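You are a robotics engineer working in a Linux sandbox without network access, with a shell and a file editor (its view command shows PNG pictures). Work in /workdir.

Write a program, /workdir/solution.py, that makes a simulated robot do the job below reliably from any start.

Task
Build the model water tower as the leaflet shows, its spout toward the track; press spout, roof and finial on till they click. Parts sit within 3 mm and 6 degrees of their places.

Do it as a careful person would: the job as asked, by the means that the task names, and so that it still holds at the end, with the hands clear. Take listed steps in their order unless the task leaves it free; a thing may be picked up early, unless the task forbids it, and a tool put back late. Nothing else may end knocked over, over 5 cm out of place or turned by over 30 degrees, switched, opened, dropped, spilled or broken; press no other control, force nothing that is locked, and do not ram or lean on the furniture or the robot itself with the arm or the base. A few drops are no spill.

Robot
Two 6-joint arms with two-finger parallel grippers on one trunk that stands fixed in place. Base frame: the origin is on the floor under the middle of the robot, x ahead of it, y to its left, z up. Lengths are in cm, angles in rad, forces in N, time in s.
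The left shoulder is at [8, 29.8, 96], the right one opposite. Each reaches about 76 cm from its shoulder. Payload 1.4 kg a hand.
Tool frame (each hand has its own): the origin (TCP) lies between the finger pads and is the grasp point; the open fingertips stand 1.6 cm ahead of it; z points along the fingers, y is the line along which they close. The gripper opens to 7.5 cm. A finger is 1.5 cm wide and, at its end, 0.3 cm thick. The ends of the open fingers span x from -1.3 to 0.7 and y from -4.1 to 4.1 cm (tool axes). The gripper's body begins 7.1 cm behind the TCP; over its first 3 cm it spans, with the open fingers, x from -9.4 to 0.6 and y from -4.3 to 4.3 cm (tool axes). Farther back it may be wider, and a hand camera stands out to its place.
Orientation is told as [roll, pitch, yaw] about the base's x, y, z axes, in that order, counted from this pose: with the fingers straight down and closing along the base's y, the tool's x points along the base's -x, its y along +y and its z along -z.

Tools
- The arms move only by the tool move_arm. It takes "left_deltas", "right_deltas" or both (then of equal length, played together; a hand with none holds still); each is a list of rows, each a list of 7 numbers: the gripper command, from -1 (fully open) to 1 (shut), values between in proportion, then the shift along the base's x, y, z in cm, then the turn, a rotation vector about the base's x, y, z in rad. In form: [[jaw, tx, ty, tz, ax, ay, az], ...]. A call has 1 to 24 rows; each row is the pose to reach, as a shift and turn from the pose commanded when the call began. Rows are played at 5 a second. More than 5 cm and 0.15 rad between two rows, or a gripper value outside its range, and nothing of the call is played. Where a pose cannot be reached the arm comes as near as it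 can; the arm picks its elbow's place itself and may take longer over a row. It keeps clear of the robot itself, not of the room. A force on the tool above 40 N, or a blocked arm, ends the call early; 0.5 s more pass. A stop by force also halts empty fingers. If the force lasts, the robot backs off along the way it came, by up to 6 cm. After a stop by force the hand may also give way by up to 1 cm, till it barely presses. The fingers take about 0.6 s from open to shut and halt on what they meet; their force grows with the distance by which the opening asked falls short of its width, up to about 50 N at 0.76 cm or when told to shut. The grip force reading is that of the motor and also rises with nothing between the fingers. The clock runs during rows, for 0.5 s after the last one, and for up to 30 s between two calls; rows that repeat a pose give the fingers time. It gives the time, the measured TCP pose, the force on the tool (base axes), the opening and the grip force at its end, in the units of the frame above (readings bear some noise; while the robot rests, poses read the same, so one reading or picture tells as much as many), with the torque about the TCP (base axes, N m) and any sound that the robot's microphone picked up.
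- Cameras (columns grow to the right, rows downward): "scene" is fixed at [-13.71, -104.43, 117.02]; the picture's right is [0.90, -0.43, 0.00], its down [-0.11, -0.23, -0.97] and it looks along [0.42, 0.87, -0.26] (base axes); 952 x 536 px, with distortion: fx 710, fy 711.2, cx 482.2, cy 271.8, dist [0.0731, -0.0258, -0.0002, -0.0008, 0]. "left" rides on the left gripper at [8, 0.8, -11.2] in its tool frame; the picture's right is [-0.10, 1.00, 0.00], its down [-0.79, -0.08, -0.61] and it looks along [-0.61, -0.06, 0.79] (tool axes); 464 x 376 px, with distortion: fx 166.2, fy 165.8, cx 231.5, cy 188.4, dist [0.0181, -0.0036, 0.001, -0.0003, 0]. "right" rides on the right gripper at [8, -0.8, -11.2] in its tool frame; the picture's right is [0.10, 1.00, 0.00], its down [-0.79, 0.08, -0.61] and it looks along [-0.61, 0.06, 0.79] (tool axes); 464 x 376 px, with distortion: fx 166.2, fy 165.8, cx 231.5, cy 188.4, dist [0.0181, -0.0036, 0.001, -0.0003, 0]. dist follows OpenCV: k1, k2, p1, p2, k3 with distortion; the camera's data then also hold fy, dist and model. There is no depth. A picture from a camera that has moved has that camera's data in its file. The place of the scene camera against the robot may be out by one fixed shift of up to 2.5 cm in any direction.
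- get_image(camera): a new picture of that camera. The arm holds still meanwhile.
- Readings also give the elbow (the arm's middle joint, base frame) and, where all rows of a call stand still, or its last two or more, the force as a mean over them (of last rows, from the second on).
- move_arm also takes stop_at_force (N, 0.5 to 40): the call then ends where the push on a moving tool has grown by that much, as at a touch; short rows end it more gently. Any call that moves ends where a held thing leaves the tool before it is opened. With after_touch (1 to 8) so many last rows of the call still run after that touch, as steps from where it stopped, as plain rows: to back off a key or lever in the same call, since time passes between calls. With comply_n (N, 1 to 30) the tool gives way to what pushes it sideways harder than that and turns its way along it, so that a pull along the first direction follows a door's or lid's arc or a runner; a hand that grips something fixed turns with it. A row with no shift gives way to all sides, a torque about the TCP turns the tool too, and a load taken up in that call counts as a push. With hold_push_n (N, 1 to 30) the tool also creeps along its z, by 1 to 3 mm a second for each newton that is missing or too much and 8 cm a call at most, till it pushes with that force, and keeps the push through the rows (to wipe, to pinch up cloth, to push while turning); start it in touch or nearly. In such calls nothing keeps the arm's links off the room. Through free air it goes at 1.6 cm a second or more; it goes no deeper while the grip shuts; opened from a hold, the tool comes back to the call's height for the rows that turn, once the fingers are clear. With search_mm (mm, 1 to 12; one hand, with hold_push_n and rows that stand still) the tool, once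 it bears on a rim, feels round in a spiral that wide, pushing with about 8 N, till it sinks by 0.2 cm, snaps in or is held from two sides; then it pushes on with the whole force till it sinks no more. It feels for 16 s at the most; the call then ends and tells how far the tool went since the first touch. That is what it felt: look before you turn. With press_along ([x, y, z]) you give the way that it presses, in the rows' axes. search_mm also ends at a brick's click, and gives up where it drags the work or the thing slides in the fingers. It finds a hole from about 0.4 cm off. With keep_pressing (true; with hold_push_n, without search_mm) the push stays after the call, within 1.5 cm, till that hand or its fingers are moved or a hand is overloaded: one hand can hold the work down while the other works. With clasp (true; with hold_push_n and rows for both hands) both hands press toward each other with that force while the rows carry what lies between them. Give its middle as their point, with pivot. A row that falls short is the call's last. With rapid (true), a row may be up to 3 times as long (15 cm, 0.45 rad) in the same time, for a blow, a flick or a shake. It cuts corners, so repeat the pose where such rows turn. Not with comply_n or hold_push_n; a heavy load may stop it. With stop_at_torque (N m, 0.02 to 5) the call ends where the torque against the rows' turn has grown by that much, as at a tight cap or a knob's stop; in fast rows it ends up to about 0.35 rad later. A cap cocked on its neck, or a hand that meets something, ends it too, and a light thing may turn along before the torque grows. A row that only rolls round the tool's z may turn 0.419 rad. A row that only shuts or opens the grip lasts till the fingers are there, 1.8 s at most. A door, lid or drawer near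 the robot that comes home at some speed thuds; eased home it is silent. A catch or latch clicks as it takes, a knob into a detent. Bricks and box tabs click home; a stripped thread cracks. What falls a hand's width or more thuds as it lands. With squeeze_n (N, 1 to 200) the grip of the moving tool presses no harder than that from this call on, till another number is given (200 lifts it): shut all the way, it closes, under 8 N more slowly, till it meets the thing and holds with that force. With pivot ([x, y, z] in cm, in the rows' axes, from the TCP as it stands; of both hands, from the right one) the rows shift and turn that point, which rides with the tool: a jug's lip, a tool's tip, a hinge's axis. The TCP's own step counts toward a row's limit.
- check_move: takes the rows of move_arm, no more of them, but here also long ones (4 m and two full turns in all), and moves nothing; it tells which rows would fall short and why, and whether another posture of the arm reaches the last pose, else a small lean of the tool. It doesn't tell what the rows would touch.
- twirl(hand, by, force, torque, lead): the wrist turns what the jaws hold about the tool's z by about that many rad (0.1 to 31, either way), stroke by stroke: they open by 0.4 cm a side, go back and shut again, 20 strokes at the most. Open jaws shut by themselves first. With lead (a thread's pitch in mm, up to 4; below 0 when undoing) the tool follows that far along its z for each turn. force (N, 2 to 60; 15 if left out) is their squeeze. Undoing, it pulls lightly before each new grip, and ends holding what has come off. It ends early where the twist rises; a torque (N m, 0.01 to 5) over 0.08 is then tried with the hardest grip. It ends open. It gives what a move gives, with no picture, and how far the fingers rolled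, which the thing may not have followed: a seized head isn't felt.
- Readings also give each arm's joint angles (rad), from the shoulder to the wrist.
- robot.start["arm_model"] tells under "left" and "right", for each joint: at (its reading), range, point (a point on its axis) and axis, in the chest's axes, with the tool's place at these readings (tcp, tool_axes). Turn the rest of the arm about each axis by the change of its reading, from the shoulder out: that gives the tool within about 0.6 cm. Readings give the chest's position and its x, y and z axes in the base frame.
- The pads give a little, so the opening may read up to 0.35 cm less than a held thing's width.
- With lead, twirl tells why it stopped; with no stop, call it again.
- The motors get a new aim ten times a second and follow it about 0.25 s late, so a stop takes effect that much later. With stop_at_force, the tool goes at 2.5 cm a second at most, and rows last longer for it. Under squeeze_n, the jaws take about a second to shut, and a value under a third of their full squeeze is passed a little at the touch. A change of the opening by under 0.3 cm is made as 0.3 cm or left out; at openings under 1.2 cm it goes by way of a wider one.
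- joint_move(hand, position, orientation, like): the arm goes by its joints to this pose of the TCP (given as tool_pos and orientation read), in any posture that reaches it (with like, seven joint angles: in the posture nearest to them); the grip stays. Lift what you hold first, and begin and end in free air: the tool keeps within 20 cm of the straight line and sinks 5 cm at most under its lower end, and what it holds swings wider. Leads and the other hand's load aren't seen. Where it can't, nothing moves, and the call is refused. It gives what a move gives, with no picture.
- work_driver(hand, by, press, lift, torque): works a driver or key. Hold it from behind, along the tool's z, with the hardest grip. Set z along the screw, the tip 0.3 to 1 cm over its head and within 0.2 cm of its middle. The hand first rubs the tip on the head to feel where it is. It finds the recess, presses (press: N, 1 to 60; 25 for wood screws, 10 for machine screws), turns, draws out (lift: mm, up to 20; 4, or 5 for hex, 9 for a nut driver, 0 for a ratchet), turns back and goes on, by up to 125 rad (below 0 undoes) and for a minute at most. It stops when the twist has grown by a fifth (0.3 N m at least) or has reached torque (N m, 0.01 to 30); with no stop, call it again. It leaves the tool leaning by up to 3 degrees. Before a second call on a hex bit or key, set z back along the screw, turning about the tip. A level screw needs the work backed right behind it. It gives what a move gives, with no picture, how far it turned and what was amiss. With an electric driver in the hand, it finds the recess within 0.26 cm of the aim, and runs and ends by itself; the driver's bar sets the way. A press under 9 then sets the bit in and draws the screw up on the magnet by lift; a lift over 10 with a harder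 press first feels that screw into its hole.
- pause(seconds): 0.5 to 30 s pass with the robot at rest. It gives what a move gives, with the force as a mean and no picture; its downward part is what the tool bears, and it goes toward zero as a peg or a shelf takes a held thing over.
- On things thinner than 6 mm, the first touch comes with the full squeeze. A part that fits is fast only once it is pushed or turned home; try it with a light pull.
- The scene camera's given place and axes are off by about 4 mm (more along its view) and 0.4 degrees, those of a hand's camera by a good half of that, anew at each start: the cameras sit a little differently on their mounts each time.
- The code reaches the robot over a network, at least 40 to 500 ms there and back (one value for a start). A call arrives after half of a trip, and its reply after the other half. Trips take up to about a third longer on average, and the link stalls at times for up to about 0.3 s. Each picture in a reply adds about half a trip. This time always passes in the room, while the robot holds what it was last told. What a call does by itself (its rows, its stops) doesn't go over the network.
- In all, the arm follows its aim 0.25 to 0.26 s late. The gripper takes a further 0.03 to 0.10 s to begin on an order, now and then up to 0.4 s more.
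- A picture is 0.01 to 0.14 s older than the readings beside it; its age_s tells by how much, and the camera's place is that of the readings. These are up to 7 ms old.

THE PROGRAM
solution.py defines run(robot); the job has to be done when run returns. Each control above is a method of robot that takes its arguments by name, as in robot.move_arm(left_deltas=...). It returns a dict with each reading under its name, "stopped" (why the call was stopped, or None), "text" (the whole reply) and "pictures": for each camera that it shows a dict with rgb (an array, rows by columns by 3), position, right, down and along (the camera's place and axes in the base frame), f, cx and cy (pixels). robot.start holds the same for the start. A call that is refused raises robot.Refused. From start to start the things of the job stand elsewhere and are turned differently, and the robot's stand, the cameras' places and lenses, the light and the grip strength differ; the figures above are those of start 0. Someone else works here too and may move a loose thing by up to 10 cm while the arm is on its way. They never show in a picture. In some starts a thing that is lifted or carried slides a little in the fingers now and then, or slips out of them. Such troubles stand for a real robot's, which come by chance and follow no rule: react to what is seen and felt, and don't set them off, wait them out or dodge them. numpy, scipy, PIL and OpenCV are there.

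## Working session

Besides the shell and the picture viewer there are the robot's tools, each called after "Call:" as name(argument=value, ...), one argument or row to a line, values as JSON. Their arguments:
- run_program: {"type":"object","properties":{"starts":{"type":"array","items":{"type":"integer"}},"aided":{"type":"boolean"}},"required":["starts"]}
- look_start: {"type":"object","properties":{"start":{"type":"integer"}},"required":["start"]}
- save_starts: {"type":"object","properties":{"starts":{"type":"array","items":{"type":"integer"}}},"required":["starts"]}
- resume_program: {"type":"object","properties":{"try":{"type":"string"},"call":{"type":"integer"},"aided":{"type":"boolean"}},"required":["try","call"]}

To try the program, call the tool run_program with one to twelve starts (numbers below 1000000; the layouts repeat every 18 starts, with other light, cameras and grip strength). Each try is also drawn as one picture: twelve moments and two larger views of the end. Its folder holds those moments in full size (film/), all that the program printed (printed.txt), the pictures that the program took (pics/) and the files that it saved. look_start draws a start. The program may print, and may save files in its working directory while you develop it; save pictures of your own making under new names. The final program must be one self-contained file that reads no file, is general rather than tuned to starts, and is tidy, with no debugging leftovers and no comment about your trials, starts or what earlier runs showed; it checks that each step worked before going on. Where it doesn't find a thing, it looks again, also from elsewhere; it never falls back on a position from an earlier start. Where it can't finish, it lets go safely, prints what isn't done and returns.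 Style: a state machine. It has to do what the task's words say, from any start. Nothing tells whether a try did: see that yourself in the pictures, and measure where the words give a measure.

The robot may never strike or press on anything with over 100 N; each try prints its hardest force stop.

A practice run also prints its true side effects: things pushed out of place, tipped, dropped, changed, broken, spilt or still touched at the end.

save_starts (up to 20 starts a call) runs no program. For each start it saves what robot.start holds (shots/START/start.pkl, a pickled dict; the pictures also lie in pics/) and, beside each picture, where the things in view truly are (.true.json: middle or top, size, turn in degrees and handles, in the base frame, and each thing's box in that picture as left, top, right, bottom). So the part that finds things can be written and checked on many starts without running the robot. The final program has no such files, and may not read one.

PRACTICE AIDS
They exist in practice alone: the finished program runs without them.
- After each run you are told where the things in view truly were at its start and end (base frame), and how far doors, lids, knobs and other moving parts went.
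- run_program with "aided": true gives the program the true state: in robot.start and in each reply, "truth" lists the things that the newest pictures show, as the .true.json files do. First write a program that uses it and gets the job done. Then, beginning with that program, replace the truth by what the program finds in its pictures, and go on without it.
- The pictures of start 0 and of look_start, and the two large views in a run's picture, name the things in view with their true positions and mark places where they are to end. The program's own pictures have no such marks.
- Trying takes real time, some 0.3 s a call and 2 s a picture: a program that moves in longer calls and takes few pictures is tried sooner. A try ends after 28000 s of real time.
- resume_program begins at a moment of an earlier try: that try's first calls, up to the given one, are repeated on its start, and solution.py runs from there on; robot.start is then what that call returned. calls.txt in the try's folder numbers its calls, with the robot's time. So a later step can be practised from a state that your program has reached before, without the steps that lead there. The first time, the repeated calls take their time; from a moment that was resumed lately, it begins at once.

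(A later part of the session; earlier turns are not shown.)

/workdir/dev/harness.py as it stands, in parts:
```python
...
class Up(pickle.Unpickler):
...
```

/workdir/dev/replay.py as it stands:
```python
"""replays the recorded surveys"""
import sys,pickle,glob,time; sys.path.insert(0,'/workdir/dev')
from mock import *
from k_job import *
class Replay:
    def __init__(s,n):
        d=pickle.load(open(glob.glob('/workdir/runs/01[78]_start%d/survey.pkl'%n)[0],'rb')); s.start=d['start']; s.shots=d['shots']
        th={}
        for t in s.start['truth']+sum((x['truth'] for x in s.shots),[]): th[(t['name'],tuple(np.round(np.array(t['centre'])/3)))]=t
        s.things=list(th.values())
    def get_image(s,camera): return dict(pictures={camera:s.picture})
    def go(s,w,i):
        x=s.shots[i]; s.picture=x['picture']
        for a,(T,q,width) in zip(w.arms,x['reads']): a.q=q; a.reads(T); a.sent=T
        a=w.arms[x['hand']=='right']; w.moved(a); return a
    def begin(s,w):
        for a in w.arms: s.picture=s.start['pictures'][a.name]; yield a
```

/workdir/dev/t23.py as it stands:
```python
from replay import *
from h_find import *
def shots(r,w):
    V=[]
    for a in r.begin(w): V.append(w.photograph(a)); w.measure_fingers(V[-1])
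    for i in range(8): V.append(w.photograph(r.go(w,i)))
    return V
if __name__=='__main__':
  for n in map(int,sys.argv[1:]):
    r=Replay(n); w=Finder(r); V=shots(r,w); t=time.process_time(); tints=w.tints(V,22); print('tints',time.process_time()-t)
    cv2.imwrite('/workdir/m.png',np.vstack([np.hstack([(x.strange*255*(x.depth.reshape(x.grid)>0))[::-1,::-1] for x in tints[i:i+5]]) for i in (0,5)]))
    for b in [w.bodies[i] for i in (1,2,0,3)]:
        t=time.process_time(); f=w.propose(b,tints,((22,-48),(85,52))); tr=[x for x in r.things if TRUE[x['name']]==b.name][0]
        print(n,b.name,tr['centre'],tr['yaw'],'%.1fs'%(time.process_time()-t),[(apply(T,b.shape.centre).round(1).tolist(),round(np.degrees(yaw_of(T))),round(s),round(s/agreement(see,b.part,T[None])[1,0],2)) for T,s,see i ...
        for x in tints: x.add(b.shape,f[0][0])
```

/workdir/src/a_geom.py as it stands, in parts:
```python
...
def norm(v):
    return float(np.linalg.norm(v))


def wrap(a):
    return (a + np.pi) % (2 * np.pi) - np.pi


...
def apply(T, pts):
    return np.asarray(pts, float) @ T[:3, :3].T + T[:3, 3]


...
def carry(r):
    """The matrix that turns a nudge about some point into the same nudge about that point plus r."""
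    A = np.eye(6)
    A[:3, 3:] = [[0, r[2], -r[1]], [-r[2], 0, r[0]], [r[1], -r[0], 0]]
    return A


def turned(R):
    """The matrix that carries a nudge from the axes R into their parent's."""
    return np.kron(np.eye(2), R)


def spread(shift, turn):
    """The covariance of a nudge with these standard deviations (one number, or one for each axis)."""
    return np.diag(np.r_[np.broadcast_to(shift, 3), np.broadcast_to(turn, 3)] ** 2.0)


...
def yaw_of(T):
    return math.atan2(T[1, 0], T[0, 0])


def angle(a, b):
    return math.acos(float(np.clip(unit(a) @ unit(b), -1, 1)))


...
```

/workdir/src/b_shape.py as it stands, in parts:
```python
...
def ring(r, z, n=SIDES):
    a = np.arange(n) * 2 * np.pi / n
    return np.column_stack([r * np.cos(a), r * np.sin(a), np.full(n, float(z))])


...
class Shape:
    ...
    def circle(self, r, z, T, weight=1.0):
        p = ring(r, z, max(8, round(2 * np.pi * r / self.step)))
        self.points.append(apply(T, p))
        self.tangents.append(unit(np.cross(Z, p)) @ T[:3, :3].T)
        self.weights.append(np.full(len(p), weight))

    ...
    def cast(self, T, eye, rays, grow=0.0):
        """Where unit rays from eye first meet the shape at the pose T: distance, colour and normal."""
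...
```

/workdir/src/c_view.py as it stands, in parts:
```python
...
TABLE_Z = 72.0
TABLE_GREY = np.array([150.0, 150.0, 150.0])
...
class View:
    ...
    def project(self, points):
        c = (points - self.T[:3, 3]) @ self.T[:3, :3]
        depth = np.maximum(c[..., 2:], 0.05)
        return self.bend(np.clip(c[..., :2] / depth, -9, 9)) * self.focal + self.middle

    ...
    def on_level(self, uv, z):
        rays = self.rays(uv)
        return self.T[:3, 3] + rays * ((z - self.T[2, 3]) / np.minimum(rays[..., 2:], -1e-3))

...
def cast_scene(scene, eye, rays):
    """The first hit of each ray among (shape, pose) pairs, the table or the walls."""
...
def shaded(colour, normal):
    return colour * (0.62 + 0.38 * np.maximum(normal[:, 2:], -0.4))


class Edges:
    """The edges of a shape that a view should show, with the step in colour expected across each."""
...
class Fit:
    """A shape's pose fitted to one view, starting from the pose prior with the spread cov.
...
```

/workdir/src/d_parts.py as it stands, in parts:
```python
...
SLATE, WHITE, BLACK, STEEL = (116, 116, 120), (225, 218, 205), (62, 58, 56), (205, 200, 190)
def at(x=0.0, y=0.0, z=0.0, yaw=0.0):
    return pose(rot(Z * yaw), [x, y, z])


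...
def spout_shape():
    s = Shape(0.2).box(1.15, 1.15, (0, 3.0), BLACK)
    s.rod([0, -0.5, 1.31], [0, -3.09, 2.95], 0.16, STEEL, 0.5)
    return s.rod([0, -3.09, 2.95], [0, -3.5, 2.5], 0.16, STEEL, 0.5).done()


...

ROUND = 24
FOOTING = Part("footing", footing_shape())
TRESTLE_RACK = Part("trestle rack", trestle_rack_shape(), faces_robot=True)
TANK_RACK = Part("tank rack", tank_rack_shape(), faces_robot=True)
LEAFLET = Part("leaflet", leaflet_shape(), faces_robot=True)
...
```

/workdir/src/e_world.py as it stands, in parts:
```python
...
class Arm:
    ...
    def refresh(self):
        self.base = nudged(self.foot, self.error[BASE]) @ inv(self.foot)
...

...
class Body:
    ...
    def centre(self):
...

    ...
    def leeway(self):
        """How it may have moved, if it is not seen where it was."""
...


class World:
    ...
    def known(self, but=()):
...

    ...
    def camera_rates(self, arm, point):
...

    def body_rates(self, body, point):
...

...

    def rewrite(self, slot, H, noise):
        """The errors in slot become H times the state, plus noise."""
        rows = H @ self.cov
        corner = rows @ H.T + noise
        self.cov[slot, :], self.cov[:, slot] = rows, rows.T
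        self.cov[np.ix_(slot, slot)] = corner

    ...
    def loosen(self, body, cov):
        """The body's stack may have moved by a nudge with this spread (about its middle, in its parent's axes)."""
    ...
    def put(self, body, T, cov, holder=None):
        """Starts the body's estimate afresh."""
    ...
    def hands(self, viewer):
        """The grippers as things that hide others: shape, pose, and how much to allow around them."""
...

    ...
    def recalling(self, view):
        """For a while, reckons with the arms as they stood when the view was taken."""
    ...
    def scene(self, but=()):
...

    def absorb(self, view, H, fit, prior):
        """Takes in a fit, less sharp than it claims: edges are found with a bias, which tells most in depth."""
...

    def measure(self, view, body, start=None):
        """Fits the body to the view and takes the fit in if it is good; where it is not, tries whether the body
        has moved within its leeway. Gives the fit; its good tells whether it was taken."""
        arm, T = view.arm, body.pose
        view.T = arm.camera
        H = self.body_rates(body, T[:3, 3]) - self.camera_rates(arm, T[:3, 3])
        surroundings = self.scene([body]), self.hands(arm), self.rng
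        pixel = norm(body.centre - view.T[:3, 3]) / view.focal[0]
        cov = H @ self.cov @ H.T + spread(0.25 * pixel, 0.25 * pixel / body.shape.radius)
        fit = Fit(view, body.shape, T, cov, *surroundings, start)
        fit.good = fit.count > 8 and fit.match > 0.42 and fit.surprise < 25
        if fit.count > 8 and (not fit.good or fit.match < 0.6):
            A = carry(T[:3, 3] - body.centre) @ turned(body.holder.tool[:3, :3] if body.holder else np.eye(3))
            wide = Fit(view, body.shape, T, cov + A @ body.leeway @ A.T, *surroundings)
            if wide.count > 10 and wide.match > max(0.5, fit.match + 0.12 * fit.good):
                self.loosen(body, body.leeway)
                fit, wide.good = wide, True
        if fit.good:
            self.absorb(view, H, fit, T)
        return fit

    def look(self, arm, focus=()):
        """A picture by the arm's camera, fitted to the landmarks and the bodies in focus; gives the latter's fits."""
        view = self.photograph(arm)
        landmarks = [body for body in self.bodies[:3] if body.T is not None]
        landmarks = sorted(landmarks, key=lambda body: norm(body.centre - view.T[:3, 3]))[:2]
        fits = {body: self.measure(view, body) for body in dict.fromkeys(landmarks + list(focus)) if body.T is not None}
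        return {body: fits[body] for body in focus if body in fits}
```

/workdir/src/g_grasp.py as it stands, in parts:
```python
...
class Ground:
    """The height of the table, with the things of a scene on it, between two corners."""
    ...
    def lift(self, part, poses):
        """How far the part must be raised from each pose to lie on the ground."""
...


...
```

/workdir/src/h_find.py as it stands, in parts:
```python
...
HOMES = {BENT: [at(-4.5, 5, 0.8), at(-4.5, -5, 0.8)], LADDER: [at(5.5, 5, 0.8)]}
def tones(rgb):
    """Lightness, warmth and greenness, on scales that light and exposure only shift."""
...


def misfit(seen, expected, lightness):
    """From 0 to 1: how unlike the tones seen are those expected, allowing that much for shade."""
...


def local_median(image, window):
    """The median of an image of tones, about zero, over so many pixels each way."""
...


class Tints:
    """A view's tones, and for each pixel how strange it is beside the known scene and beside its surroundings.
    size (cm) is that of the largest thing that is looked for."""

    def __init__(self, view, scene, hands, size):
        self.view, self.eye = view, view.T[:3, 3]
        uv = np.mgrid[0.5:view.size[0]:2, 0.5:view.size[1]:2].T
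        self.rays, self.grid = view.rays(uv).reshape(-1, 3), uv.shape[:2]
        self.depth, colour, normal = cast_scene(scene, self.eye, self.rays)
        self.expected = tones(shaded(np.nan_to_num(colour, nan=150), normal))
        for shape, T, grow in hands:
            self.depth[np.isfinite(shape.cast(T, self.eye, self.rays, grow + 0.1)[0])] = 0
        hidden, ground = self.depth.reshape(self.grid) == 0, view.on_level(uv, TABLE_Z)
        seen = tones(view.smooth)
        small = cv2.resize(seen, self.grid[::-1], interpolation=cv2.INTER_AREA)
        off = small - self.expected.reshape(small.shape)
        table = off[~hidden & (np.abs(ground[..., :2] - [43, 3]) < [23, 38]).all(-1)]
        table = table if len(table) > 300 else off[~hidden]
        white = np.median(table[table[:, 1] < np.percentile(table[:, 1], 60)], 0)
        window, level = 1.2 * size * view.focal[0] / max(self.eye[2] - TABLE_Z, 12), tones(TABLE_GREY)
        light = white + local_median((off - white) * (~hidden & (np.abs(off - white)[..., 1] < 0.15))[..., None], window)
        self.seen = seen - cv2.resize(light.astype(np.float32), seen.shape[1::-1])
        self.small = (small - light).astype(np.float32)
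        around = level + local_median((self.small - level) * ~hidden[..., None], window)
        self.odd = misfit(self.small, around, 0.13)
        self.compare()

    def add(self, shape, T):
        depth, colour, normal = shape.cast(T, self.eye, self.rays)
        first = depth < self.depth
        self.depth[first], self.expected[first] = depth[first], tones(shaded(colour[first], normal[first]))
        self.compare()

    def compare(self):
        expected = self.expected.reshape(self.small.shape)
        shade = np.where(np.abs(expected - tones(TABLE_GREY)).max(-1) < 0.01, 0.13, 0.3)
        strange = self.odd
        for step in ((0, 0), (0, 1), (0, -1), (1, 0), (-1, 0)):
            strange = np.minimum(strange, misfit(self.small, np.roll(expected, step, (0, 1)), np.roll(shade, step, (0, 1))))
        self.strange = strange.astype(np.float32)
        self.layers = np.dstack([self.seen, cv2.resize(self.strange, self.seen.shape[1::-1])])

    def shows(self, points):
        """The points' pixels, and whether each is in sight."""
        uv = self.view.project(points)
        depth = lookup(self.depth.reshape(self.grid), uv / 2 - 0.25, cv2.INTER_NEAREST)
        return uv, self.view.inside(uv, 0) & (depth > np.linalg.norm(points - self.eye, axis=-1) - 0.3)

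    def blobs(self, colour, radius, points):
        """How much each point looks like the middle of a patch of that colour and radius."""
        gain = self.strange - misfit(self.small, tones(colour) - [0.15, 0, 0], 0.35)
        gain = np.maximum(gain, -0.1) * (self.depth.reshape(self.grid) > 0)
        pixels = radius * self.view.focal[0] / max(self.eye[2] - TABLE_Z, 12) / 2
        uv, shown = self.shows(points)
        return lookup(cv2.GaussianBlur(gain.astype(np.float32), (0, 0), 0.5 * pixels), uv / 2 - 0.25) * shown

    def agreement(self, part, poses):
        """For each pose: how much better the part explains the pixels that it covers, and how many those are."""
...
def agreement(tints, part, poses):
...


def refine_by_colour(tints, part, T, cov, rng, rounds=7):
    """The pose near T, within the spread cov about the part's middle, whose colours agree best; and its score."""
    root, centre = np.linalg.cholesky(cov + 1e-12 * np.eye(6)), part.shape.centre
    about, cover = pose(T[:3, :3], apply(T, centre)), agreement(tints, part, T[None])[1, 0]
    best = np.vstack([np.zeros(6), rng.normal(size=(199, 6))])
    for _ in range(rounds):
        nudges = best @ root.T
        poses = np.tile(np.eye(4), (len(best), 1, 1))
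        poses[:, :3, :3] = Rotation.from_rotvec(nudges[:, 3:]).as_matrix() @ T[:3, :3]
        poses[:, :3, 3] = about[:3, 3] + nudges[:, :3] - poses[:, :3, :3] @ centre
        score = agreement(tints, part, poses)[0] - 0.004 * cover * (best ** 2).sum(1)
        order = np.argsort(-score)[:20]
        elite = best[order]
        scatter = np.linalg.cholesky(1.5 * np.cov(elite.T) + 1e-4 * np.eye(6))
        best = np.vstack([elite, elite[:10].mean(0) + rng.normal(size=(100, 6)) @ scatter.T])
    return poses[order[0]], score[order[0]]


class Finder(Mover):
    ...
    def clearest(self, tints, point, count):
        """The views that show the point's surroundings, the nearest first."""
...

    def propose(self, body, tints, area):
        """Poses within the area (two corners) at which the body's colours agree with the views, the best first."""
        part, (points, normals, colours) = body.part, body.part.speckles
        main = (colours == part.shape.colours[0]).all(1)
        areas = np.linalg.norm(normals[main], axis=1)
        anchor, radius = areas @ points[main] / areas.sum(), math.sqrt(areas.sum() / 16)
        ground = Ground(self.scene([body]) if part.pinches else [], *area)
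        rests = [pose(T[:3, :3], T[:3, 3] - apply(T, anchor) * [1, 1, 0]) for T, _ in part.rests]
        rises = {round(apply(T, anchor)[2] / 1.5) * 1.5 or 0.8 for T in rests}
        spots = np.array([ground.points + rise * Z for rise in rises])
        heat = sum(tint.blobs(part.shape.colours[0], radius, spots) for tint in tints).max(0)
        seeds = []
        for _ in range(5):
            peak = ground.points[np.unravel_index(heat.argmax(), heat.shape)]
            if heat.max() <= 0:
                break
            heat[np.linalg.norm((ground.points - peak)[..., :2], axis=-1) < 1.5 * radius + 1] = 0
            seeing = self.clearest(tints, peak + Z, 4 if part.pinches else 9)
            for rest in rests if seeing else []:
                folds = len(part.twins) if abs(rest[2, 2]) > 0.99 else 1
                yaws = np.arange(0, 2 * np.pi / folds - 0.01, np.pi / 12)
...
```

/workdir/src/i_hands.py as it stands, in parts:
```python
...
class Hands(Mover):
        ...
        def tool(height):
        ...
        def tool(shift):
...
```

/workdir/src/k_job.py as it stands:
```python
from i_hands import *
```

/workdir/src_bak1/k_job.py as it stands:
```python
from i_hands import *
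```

```bash
cd /workdir; python - <<'E'
def sub(f,a,b,n=1):
    s=open(f).read(); assert a in s,(f,a); open(f,'w').write(s.replace(a,b,n))
f='src/e_world.py'
s=open(f).read()
i=s.index('    def measure(self, view, body, start=None):'); j=s.index('    def look(self')
s=s[:i]+'''    def sighting(self, view, body, point):
        """How the errors nudge the body about point as the view's camera sees it, and that nudge's covariance."""
        view.T = view.arm.camera
        H = self.body_rates(body, point) - self.camera_rates(view.arm, point)
        pixel = norm(body.centre - view.T[:3, 3]) / view.focal[0]
        return H, H @ self.cov @ H.T + spread(0.25 * pixel, 0.25 * pixel / body.shape.radius)

    def measure(self, view, body, start=None, may_move=True):
        """Fits the body to the view and takes the fit in if it is good; where it is not, tries whether the body
        has moved within its leeway. Gives the fit; its good tells whether it was taken."""
        T = body.pose
        H, cov = self.sighting(view, body, T[:3, 3])
        surroundings = self.scene([body]), self.hands(view.arm), self.rng
        fit = Fit(view, body.shape, T, cov, *surroundings, start)
        fit.good = fit.count > 8 and fit.match > 0.42 and fit.surprise < 25
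        if may_move and fit.count > 8 and (not fit.good or fit.match < 0.6):
            A = carry(T[:3, 3] - body.centre) @ turned(body.holder.tool[:3, :3] if body.holder else np.eye(3))
            wide = Fit(view, body.shape, T, cov + A @ body.leeway @ A.T, *surroundings)
            if wide.count > 10 and wide.match > max(0.5, fit.match + 0.12 * fit.good):
                self.loosen(body, body.leeway)
                fit, wide.good = wide, True
        if fit.good:
            self.absorb(view, H, fit, T)
        return fit

'''+s[j:]
open(f,'w').write(s)
sub(f,'''    def rewrite(self, slot''','''    def snapshot(self):
        return self.cov.copy(), [arm.error.copy() for arm in self.arms], [body.T for body in self.bodies]

    def restore(self, snapshot):
        self.cov = snapshot[0].copy()
        for arm, error in zip(self.arms, snapshot[1]):
            arm.error = error.copy()
            arm.refresh()
        for body, T in zip(self.bodies, snapshot[2]):
            body.T = T

    def rewrite(self, slot''')
f='src/h_find.py'
s=open(f).read()
i=s.index('class Tints:'); j=s.index('    def shows(self')
s=s[:i]+'''class Tints:
    """A view's tones, and for each pixel how strange it is beside the known scene and beside its surroundings.
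    size (cm) is that of the largest thing that is looked for."""

    def __init__(self, view, scene, hands, size):
        self.view = view
        uv = np.mgrid[0.5:view.size[0]:2, 0.5:view.size[1]:2].T
        rays, ground = view.rays(uv).reshape(-1, 3), view.on_level(uv, TABLE_Z)
        depth, colour, normal = cast_scene(scene, self.eye, rays)
        for shape, T, grow in hands:
            depth[np.isfinite(shape.cast(T, self.eye, rays, grow + 0.1)[0])] = 0
        self.depth, level = depth.reshape(uv.shape[:2]), tones(TABLE_GREY)
        expected = tones(shaded(np.where(np.isnan(colour), TABLE_GREY, colour), normal)).reshape(ground.shape)
        seen, free = tones(view.smooth), self.depth > 0
        small = cv2.resize(seen, free.shape[::-1], interpolation=cv2.INTER_AREA)
        table = (small - expected)[free & (np.abs(ground[..., :2] - [43, 3]) < [23, 38]).all(-1)]
        table = table if len(table) > 300 else (small - expected)[free]
        white = np.median(table[table[:, 1] < np.percentile(table[:, 1], 60)], 0)
        off, window = small - expected - white, 1.2 * size * self.scale
        light = (white + local_median(off * (free & (np.abs(off[..., 1]) < 0.15))[..., None], window)).astype(np.float32)
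        self.small = small - light
        self.strange = misfit(self.small, level + local_median((self.small - level) * free[..., None], window), 0.13)
        shade = np.where(np.abs(expected - level).max(-1) < 0.01, np.float32(0.13), np.float32(0.3))
        for step in ((0, 0), (0, 1), (0, -1), (1, 0), (-1, 0)):
            shifted_scene = np.roll(expected, step, (0, 1)), np.roll(shade, step, (0, 1))
            self.strange = np.minimum(self.strange, misfit(self.small, *shifted_scene))
        self.layers = np.dstack([seen - cv2.resize(light, view.size), cv2.resize(self.strange, view.size)])

    @property
    def eye(self):
        return self.view.T[:3, 3]

    @property
    def scale(self):
        """Pixels for a centimetre on the table."""
        return self.view.focal[0] / max(self.eye[2] - TABLE_Z, 12)

'''+s[j:]
s=s.replace("self.depth.reshape(self.grid)","self.depth").replace("pixels = radius * self.view.focal[0] / max(self.eye[2] - TABLE_Z, 12) / 2\n        ","").replace("0.5 * pixels","0.25 * radius * self.scale")
s+='''
    def confirm(self, body, T, tints):
        """Puts the body at T and fits it to the views in turn; gives how well its edges matched."""
        self.put(body, T, spread([0.3, 0.3, 0.2], 0.08) if body.part.pinches else spread([3, 3, 0.02], [0.001, 0.001, 0.1]))
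        fits = []
        for tint in tints:
            with self.recalling(tint.view):
                cov = self.sighting(tint.view, body, body.centre)[1]
                vague = math.sqrt(np.trace(cov[:3, :3])) > 0.8
                start = refine_by_colour([tint], body.part, body.pose, cov, self.rng)[0] if vague else None
                fits.append(self.measure(tint.view, body, start, may_move=False))
        print("      ", " ".join("%.2f/%.0f%s" % (f.match, f.count, "" if f.good else "!") for f in fits))  #DBG
        return sum(fit.count * fit.match * (1 if fit.good else 0.5) for fit in fits) / (sum(fit.count for fit in fits) + 10)

    def locate(self, body, views, area):
        """Looks for the body within the area; tells whether it was found."""
        body.T = None
        tints = self.tints(views, 7 if body.part.pinches else 22)
        before, best, tried = self.snapshot(), None, []
        proposals = self.propose(body, tints, area)
        for T, score, seeing in proposals:
            if best and score < 0.75 * best[1] or len(tried) == 4:
                break
            if not any(body.part.alike(T, other) for other in tried):
                tried.append(T)
                match = self.confirm(body, T, seeing)
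                share = np.divide(*agreement(seeing, body.part, body.T[None])[:, 0] + [0, 1])
                print("    ", body.name, apply(T, body.shape.centre), "score %.0f share %.2f match %.2f" % (score, share, match), body.centre)  #DBG
                if match > 0.35 and share > 0.05 and (not best or match + share > best[0]):
                    best = match + share, score, self.snapshot()
                self.restore(before)
        if best:
            self.restore(best[2])
        return bool(best)
'''
open(f,'w').write(s)
sub('src/d_parts.py','''

ROUND = 24''','''
    def alike(self, A, B):
        """Whether it lies about the same way at both poses."""
        turn = min(norm(gap(A, B @ twin)[3:]) for twin in self.twins)
        return turn < 0.3 and norm(apply(A - B, self.shape.centre)) < 0.2 * self.shape.radius + 0.2


ROUND = 24''')
E
cat > dev/t24.py <<'E'
from t23 import *
import builtins
quiet='q' in sys.argv; 
if quiet:
    import h_find; h_find.print=lambda *a:None
for n in map(int,[a for a in sys.argv[1:] if a!='q']):
    r=Replay(n); w=Finder(r); V=shots(r,w); t0=time.process_time(); area=((22,-48),(85,52)); tints=w.tints(V,22)
    order=sorted(w.bodies[:3],key=lambda b:-w.propose(b,tints,area)[0][1])+[w.bodies[3]]
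    for b in order: w.locate(b,V,area)
    for i in (9,5,6,12,7,10,4,8,11):
        b=w.bodies[i]
        if b.part in HOMES:
            T=w.bodies[1].T@HOMES[b.part][i==6]; m=w.confirm(b,T,w.clearest(w.tints(V,7),apply(T,b.shape.centre),4)); 
            if not quiet: print('     home',b.name,m)
        else: w.locate(b,V,((20,-48),(68,52)))
    out=[]
    for b in w.bodies:
        if b.T is None: out.append(b.name[-6:]+' NONE'); continue
        tr=min([x for x in r.things if TRUE[x['name']]==b.name],key=lambda x:norm(x['centre']-b.centre))
        e=norm(tr['centre']-b.centre); dt=np.degrees(angle(b.T[:3,2],Z))-tr['tilt']; dy=0 if b.part.round or tr['tilt']>45 else np.degrees(wrap((yaw_of(b.T)-np.radians(tr['yaw']))*len(b.part.twins))/len(b.part.twins))
        if e>.25 or abs(dt)>4 or abs(dy)>3: out.append('%s %.2f t%.0f y%.0f'%(b.name[-6:],e,dt,dy))
    print(n,'%.0fs'%(time.process_time()-t0),' | '.join(out),flush=True)
    from harness import Pk; Pk(open('/workdir/tmp/found%d.pkl'%n,'wb')).dump(([b.T for b in w.bodies],[a.error for a in w.arms],w.cov))
E
mkdir -p tmp; cd dev; export OMP_NUM_THREADS=1; time python t24.py 5
```

```text
       0.46/200 0.54/275! 0.62/112 0.59/313! 0.31/245! 0.74/102 0.69/272 0.74/202 0.72/123
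     trestle rack [ 40.78 -18.06  72.8 ] score 30577 share 0.66 match 0.47 [ 41.32 -18.49  72.8 ]
       0.58/69 0.46/195 0.53/139 0.51/209 0.42/156 0.53/169 0.66/73
     tank rack [39.56 31.06 72.8 ] score 23481 share 0.68 match 0.50 [39.81 30.83 72.8 ]
       0.76/298 0.65/260 0.66/131 0.78/359 0.66/53 0.69/150 0.55/206 0.69/134 0.83/200
     footing [53.03  9.81 72.99] score 14692 share 0.66 match 0.70 [52.91  9.86 72.98]
       0.03/37! 0.04/9! 0.06/16!
     leaflet [ 29.92 -46.9   85.21] score 12516 share 0.40 match 0.02 [ 29.92 -46.9   85.21]
       0.36/64! 0.69/64 0.71/100 0.67/120
     leaflet [74.42  2.95 85.22] score 11081 share 0.57 match 0.58 [75.26  2.48 85.22]
       0.45/117 0.42/104 0.27/55! 0.37/61!
     leaflet [75.11 -2.54 85.22] score 8814 share 0.50 match 0.33 [74.15 -0.54 85.21]
       0.62/109 0.67/61 0.59/38 0.69/64
     tank [48.5  37.06 74.94] score 1959 share 0.57 match 0.62 [48.57 37.12 74.87]
       0.56/53 0.81/23 0.56/19 0.66/39
     tank [48.38 37.26 75.2 ] score 1716 share 0.53 match 0.59 [48.52 37.29 74.72]
       0.31/74! 0.40/38! 0.57/34 0.49/61!
     tank [48.63 37.22 75.46] score 1680 share 0.58 match 0.25 [48.61 37.2  75.31]
       0.58/134 0.44/134 0.66/86 0.51/81
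     home bent 0.5282006530661837
       0.61/99 0.57/100 0.63/83 0.54/81
     home bent 0.5709551261095398
       0.45/139 0.44/129 0.41/103! 0.41/144!
     home ladder 0.32313589623855415
       0.70/86 0.61/99 0.59/64
     platform [32.04 37.54 73.69] score 936 share 0.32 match 0.61 [32.21 37.56 73.55]
       0.12/115! 0.21/104! 0.26/66!
     platform [31.95 38.49 72.93] score 872 share 0.32 match 0.09 [31.95 38.49 72.93]
       0.52/135 0.43/123 0.43/86
     platform [32.24 38.05 73.98] score 711 share 0.27 match 0.46 [32.3  37.78 74.15]
       0.73/90 0.50/91 0.57/72 0.55/72
     roof [30.82 20.28 72.77] score 1017 share 0.34 match 0.57 [30.94 20.44 72.72]
       0.70/96 0.35/85! 0.47/73 0.46/74
     roof [30.67 20.44 72.99] score 939 share 0.33 match 0.44 [30.97 20.49 72.86]
       0.52/101! 0.39/78! 0.51/72 0.19/63!
     roof [30.81 19.86 73.31] score 877 share 0.26 match 0.26 [31.05 20.19 73.29]
       0.68/93 0.59/72 0.64/68 0.64/57
     roof [30.73 19.99 73.96] score 838 share 0.32 match 0.62 [30.92 20.17 73.96]
       0.75/67 0.65/40 0.73/37 0.80/44
     frost casing [ 56.19 -21.1   72.81] score 850 share 0.64 match 0.70 [ 56.23 -21.04  72.78]
       0.74/67 0.61/44 0.72/37 0.80/44
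     frost casing [ 56.37 -20.95  72.79] score 842 share 0.65 match 0.68 [ 56.35 -20.99  72.75]
       0.44/51 0.20/40! 0.16/26! 0.22/35!
     spout [21.06 -4.22 72.45] score 70 share 0.12 match 0.20 [21.07 -4.12 72.48]
       0.31/26! 0.54/55! 0.44/31 0.38/20!
     spout [33.85 27.96 73.77] score 60 share 0.11 match 0.26 [33.92 28.12 73.84]
       0.53/28 0.52/35 0.43/24 0.54/27
     spout [33.02 29.16 74.21] score 58 share 0.05 match 0.47 [33.1  29.34 74.4 ]
       0.38/20! 0.39/36! 0.38/22! 0.33/19!
     spout [33.8  27.95 73.13] score 56 share 0.24 match 0.17 [33.8  27.95 73.13]
       0.60/20 0.49/19 0.61/17 0.41/14!
     finial [37.9  20.08 72.43] score 115 share 0.51 match 0.43 [37.92 20.12 72.46]
       0.45/21 0.30/18! 0.36/16! 0.35/15!
     finial [37.28 20.02 72.46] score 96 share 0.36 match 0.22 [36.94 19.97 72.4 ]
       0.58/15 0.46/12 0.39/12! 0.45/13
     finial [37.44 19.99 72.79] score 96 share 0.45 match 0.36 [37.44 19.99 72.66]
5 27s e rack 0.50 t0 y1 | k rack 0.29 t0 y1 | eaflet 0.67 t0 y-0 | casing 0.38 t0 y0 | bent 0.44 t2 y0 | bent 0.39 t2 y-0 | atform 0.96 t179 y0 | spout 2.02 t-3 y0 | tank 0.30 t1 y0 | roof 0.47 t-1 y0 | finial 0.36 t-4 y0 | ladder 0.39 t1 y-0
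real	0m27.434s
user	0m26.363s
sys	0m1.174s
```

```bash
cd /workdir; cat > dev/t25.py <<'E'
# redo one body's search with the others known; draw candidates
from t23 import *
from harness import Up
def load(n):
    r=Replay(n); w=Finder(r); V=shots(r,w); Ts,errs,cov=Up(open('/workdir/tmp/found%d.pkl'%n,'rb')).load(); w.restore((cov,errs,Ts)); return r,w,V
def crop(view,c,rad,px=200,img=None,draw=()):
    m=view.project(c); h=max(14,np.abs(view.project(c+rad*np.vstack([np.eye(3),-np.eye(3)]))-m).max()*1.15); sc=px/(2*h)
    M=np.array([[-sc,0,px/2+sc*m[0]],[0,-sc,px/2+sc*m[1]]]); im=cv2.warpAffine(np.clip(view.rgb if img is None else img,0,255).astype(np.uint8),M,(px,px),flags=cv2.INTER_CUBIC)
    for shape,T,col in draw:
        for uv in Edges(view,shape,T).uv@M[:,:2].T+M[:,2]: cv2.circle(im,tuple(int(v) for v in np.rint(uv*16)),12,col,-1,cv2.LINE_AA,4)
    return im
if __name__=='__main__':
  rows=[]
  for arg in sys.argv[1:]:
    n,i=map(int,arg.split(':')); r,w,V=load(n); b=w.bodies[i]; old=b.T; b.T=None; tints=w.tints(V,7 if b.part.pinches else 22)
    c=np.array(min([x for x in r.things if TRUE[x['name']]==b.name],key=lambda x:norm(x['centre']-old[:3,3]) if old is not None else 0)['centre'])
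    f=w.propose(b,tints,((20,-48),(68 if b.part.pinches else 85,52))); print(arg,b.name,c,[(apply(T,b.shape.centre).round(1).tolist(),T[2,:3].round(1).tolist(),round(s)) for T,s,_ in f]); row=[]
    for t in (w.clearest(tints,c,3)*3)[:3]:
        g=t.layers[...,3]-misfit(t.layers[...,:3],tones(b.shape.colours[0]),.3); g=np.dstack([128+127*g]*3)
        row+=[crop(t.view,c,b.shape.radius),crop(t.view,c,b.shape.radius,img=g),crop(t.view,c,b.shape.radius,draw=[(b.shape,f[0][0],(255,0,255))]+([(b.shape,old,(0,255,0))] if old is not None else []))]
    rows.append(np.hstack(row))
  cv2.imwrite('/workdir/m.png',np.vstack(rows)[...,::-1])
E
cd dev; export OMP_NUM_THREADS=1; python t25.py 5:7 5:8 5:10 5:12 5:1 5:2
```

```text
5:7 platform [32.4 37.6 74.4] [([31.7, 38.2, 73.0], [-0.1, -0.1, -1.0], 793), ([31.8, 37.2, 74.2], [-0.0, 0.1, 1.0], 789), ([31.7, 37.7, 72.9], [0.1, -0.0, -1.0], 718), ([32.1, 38.0, 73.7], [0.0, 0.1, 1.0], 697), ([31.6, 37.5, 74.0], [-0.0, -0.1, 1.0], 690), ([32.2, 37.8, 73.0], [-0.1, -0.1, -1.0], 598)]
5:8 spout [34.5 28.5 73.2] [([34.3, 28.3, 72.8], [1.0, -0.0, 0.0], 88), ([21.1, -4.4, 72.6], [-0.0, 0.6, 0.8], 67), ([33.2, 29.5, 74.0], [-0.1, -1.0, 0.0], 64), ([33.0, 29.1, 74.2], [0.1, -1.0, 0.2], 60), ([33.8, 27.9, 73.6], [0.1, -0.1, -1.0], 59), ([21.0, -3.4, 72.4], [0.0, 0.6, 0.8], 53)]
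5:10 roof [31.1 20.4 74.2] [([30.7, 20.1, 72.8], [0.1, 0.0, -1.0], 992), ([30.7, 20.1, 72.7], [0.0, 0.1, -1.0], 987), ([30.6, 20.5, 73.2], [-0.5, -0.1, -0.9], 917), ([30.8, 20.1, 73.1], [-0.6, -0.2, -0.8], 869), ([30.3, 20.0, 74.1], [-0.0, 0.0, 1.0], 804), ([29.8, 19.8, 74.5], [0.5, -0.9, -0.1], 520)]
5:12 ladder [ 45.9 -23.7  79.2] [([21.1, 1.6, 72.9], [-1.0, 0.1, -0.0], 141), ([42.5, -46.4, 72.3], [0.1, 1.0, -0.0], 132), ([38.0, -45.6, 78.4], [-0.0, -0.1, 1.0], 127), ([41.0, -45.9, 73.0], [-1.0, -0.1, 0.0], 125), ([38.7, -46.2, 78.3], [-0.0, 0.1, 1.0], 123), ([38.1, -45.8, 78.4], [0.1, 0.0, 1.0], 121)]
5:1 trestle rack [ 40.8 -18.3  72.8] [([40.8, -18.8, 72.8], [-0.0, 0.0, 1.0], 30816), ([40.8, -18.7, 72.8], [-0.0, -0.0, 1.0], 28830), ([40.7, -18.8, 72.8], [0.0, -0.0, 1.0], 27858), ([40.8, -18.8, 72.8], [0.0, 0.0, 1.0], 27616), ([40.9, -18.7, 72.8], [0.0, 0.0, 1.0], 18525)]
5:2 tank rack [39.9 30.9 72.8] [([39.3, 30.4, 72.8], [-0.0, -0.0, 1.0], 23037), ([39.4, 30.3, 72.8], [-0.0, -0.0, 1.0], 21384), ([39.3, 30.1, 72.8], [-0.0, 0.0, 1.0], 20769), ([39.4, 26.7, 72.8], [0.0, 0.0, 1.0], 17850), ([39.6, 30.1, 72.8], [-0.0, -0.0, 1.0], 17394), ([39.3, 30.4, 72.8], [-0.0, -0.0, 1.0], 17035)]
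```

View /workdir/m.png

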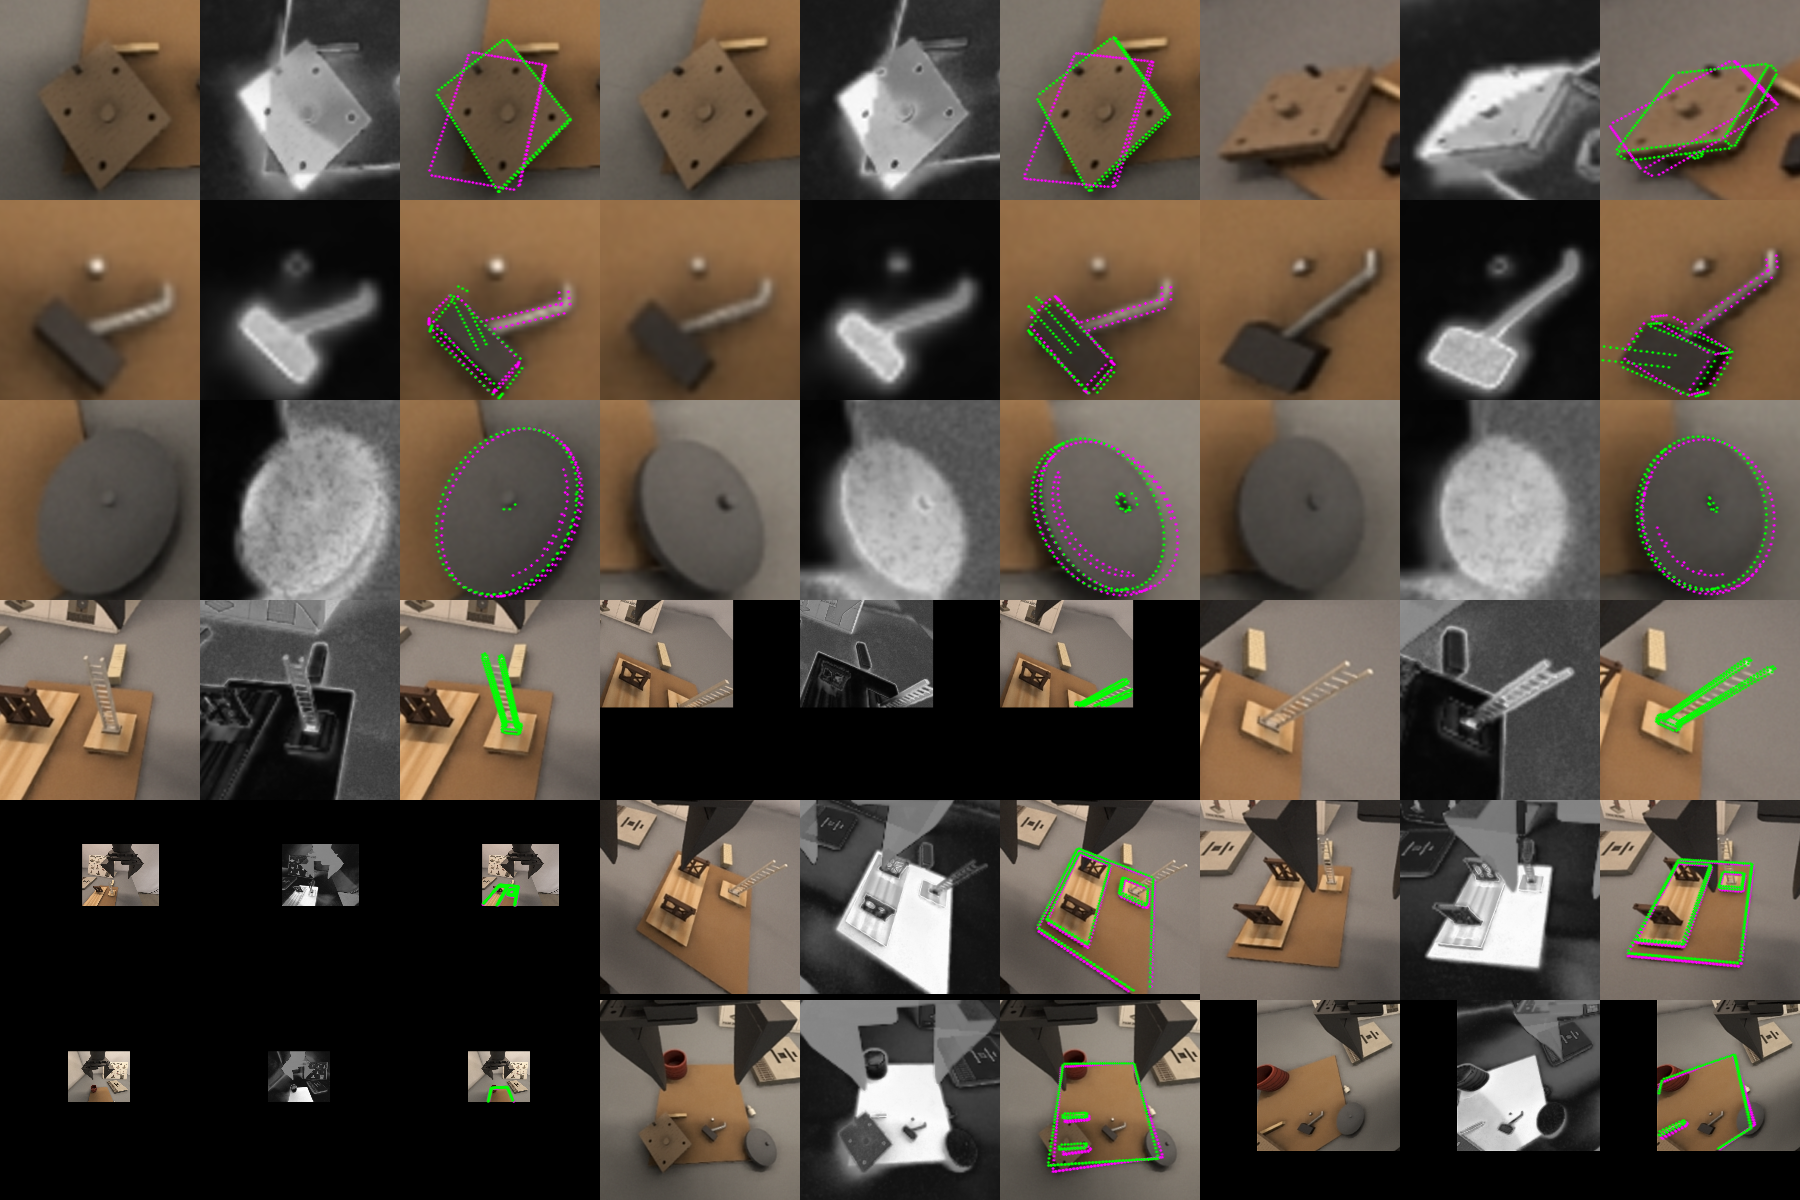

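```bash
cd /workdir; python - <<'E'
def sub(f,a,b,n=1):
    s=open(f).read(); assert a in s,(f,a); open(f,'w').write(s.replace(a,b,n))
f='src/h_find.py'
sub(f,'def refine_by_colour(tints, part, T, cov, rng, rounds=7):','def refine_by_colour(tints, part, T, cov, rng, ground=None):')
sub(f,'for _ in range(rounds):','for _ in range(7):')
sub(f,'''(best ** 2).sum(1)
''','''(best ** 2).sum(1)
        if ground:
            score -= 0.4 * cover * np.maximum(ground.lift(part, poses) - 0.1, 0)
''')
s=open(f).read(); i=s.index('        seeds = []\n'); j=s.index('    def confirm(')
s=s[:i]+'''        seeds, hottest = [], heat.max()
        steps = (0.2 * radius + 0.15) * np.vstack([np.zeros(3), ring(1, 0, 6), ring(2, 0, 12)])
        for _ in range(5):
            if heat.max() <= 0.3 * abs(hottest):
                break
            peak = ground.points[np.unravel_index(heat.argmax(), heat.shape)]
            heat[np.linalg.norm((ground.points - peak)[..., :2], axis=-1) < 1.5 * radius + 1] = 0
            seeing = self.clearest(tints, peak + Z, 3 if part.pinches else 9)
            for rest in rests if seeing else []:
                folds = len(part.twins) if abs(rest[2, 2]) > 0.99 else 1
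                yaws = np.arange(0, 2 * np.pi / folds - 0.01, np.pi / 10)
                if part.faces_robot:
                    yaws = np.linspace(-0.6, 0.6, 5) - np.pi / 2
                poses = np.array([at(*(peak + step)[:2], 0, yaw) @ rest for yaw in yaws for step in steps])
                poses[:, 2, 3] += ground.lift(part, poses)
                score = agreement(seeing, part, poses)[0].reshape(len(yaws), -1)
                top = score.max(1)
                for i in np.flatnonzero((top >= np.roll(top, 1)) & (top >= np.roll(top, -1))):
                    seeds.append((top[i], poses[i * len(steps) + score[i].argmax()], seeing))
        tilt = 0.1 if part.pinches else 0.001
        cov = spread([0.15 * radius + 0.1] * 2 + [3 * tilt], [tilt, tilt, 0.12])
        seeds = sorted(seeds, key=lambda seed: -seed[0])[:10 if part.pinches else 4]
        found = [refine_by_colour(seeing, part, T, cov, self.rng, ground) + (seeing,) for _, T, seeing in seeds]
        return sorted(found, key=lambda each: -each[1])

'''+s[j:]
s=s.replace("Ground(self.scene([body]) if part.pinches else [], *area)","Ground([(each.shape, each.T) for each in self.bodies[:3] if part.pinches and each.T is not None], *area)")
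s=s.replace("0.75 * best[1] or len(tried) == 4","0.7 * best[1] or len(tried) == 6")
open(f,'w').write(s)
sub('src/d_parts.py','0.16, STEEL, 0.5)','0.21, STEEL, 0.5)',2)
s=open('dev/t24.py').read()
s=s.replace("    out=[]\n","""    out=[]; TR={b:min([x for x in r.things if TRUE[x['name']]==b.name],key=lambda x:norm(x['centre']-b.centre)) for b in w.known()}
    A=np.array([b.centre[:2] for b in w.known([w.bodies[3]])]); B=np.array([TR[b]['centre'][:2] for b in w.known([w.bodies[3]])]); ok=np.linalg.norm(A-B,axis=1)<2
    a,bb=A[ok]-A[ok].mean(0),B[ok]-B[ok].mean(0); th=np.arctan2((a[:,0]*bb[:,1]-a[:,1]*bb[:,0]).sum(),(a*bb).sum()); G=at(yaw=th); G[:2,3]=B[ok].mean(0)-G[:2,:2]@A[ok].mean(0)
    out.append('dz '+' '.join('%.0f'%(100*(b.centre[2]-TR[b]['centre'][2])) for b in w.known()[4:]))
""").replace("e=norm(tr['centre']-b.centre)","e=norm((tr['centre']-apply(G,b.centre))[:2])").replace("yaw_of(b.T)-","yaw_of(b.T)+th-").replace("e>.25","e>(.3 if b.part is not LEAFLET else 1.5)")
open('dev/t24.py','w').write(s)
E
cat > dev/all.sh <<'E'
export OMP_NUM_THREADS=1; cd /workdir/dev
python $1 q 0 1 2 3 4 5 6 7 8 > /workdir/tmp/a.txt 2>&1 &
python $1 q 9 10 11 12 13 14 15 16 17 > /workdir/tmp/b.txt 2>&1; wait; cat /workdir/tmp/a.txt /workdir/tmp/b.txt
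E
time bash dev/all.sh t24.py
```

```text
0 26s dz -3 -4 0 -109 114 -8 -121 -2 -18 | e rack 0.51 t0 y-0 | k rack 0.35 t0 y-0 | casing 0.73 t-2 y0 | bent 0.36 t1 y-0 | atform 0.25 t154 y-1 | spout 13.19 t3 y0 | roof 0.41 t179 y0 | finial 0.12 t-6 y0 | ladder 0.65 t1 y-20
1 27s dz -8 -8 -6 -91 -18 -4 -7 -1 | casing 0.11 t180 y-0 | atform 0.06 t147 y0 | spout NONE | tank 0.07 t179 y0
2 26s dz -3 -24 -18 -120 -9 -10 -30 8 13 | atform 0.02 t178 y179 | ladder 0.04 t1 y5
Traceback (most recent call last):
  File "/workdir/dev/t24.py", line 13, in <module>
    T=w.bodies[1].T@HOMES[b.part][i==6]; m=w.confirm(b,T,w.clearest(w.tints(V,7),apply(T,b.shape.centre),4));
      ~~~~~~~~~~~~~^~~~~~~~~~~~~~~~~~~~
ValueError: matmul: Input operand 0 does not have enough dimensions (has 0, gufunc core with signature (n?,k),(k,m?)->(n?,m?) requires 1)
9 26s dz -7 -11 -25 -11 -26 -12 -1 -21 | casing NONE | tank 0.16 t156 y0
Traceback (most recent call last):
  File "/workdir/dev/t24.py", line 13, in <module>
    T=w.bodies[1].T@HOMES[b.part][i==6]; m=w.confirm(b,T,w.clearest(w.tints(V,7),apply(T,b.shape.centre),4));
      ~~~~~~~~~~~~~^~~~~~~~~~~~~~~~~~~~
ValueError: matmul: Input operand 0 does not have enough dimensions (has 0, gufunc core with signature (n?,k),(k,m?)->(n?,m?) requires 1)
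real	1m36.381s
user	2m20.060s
sys	0m2.382s
```

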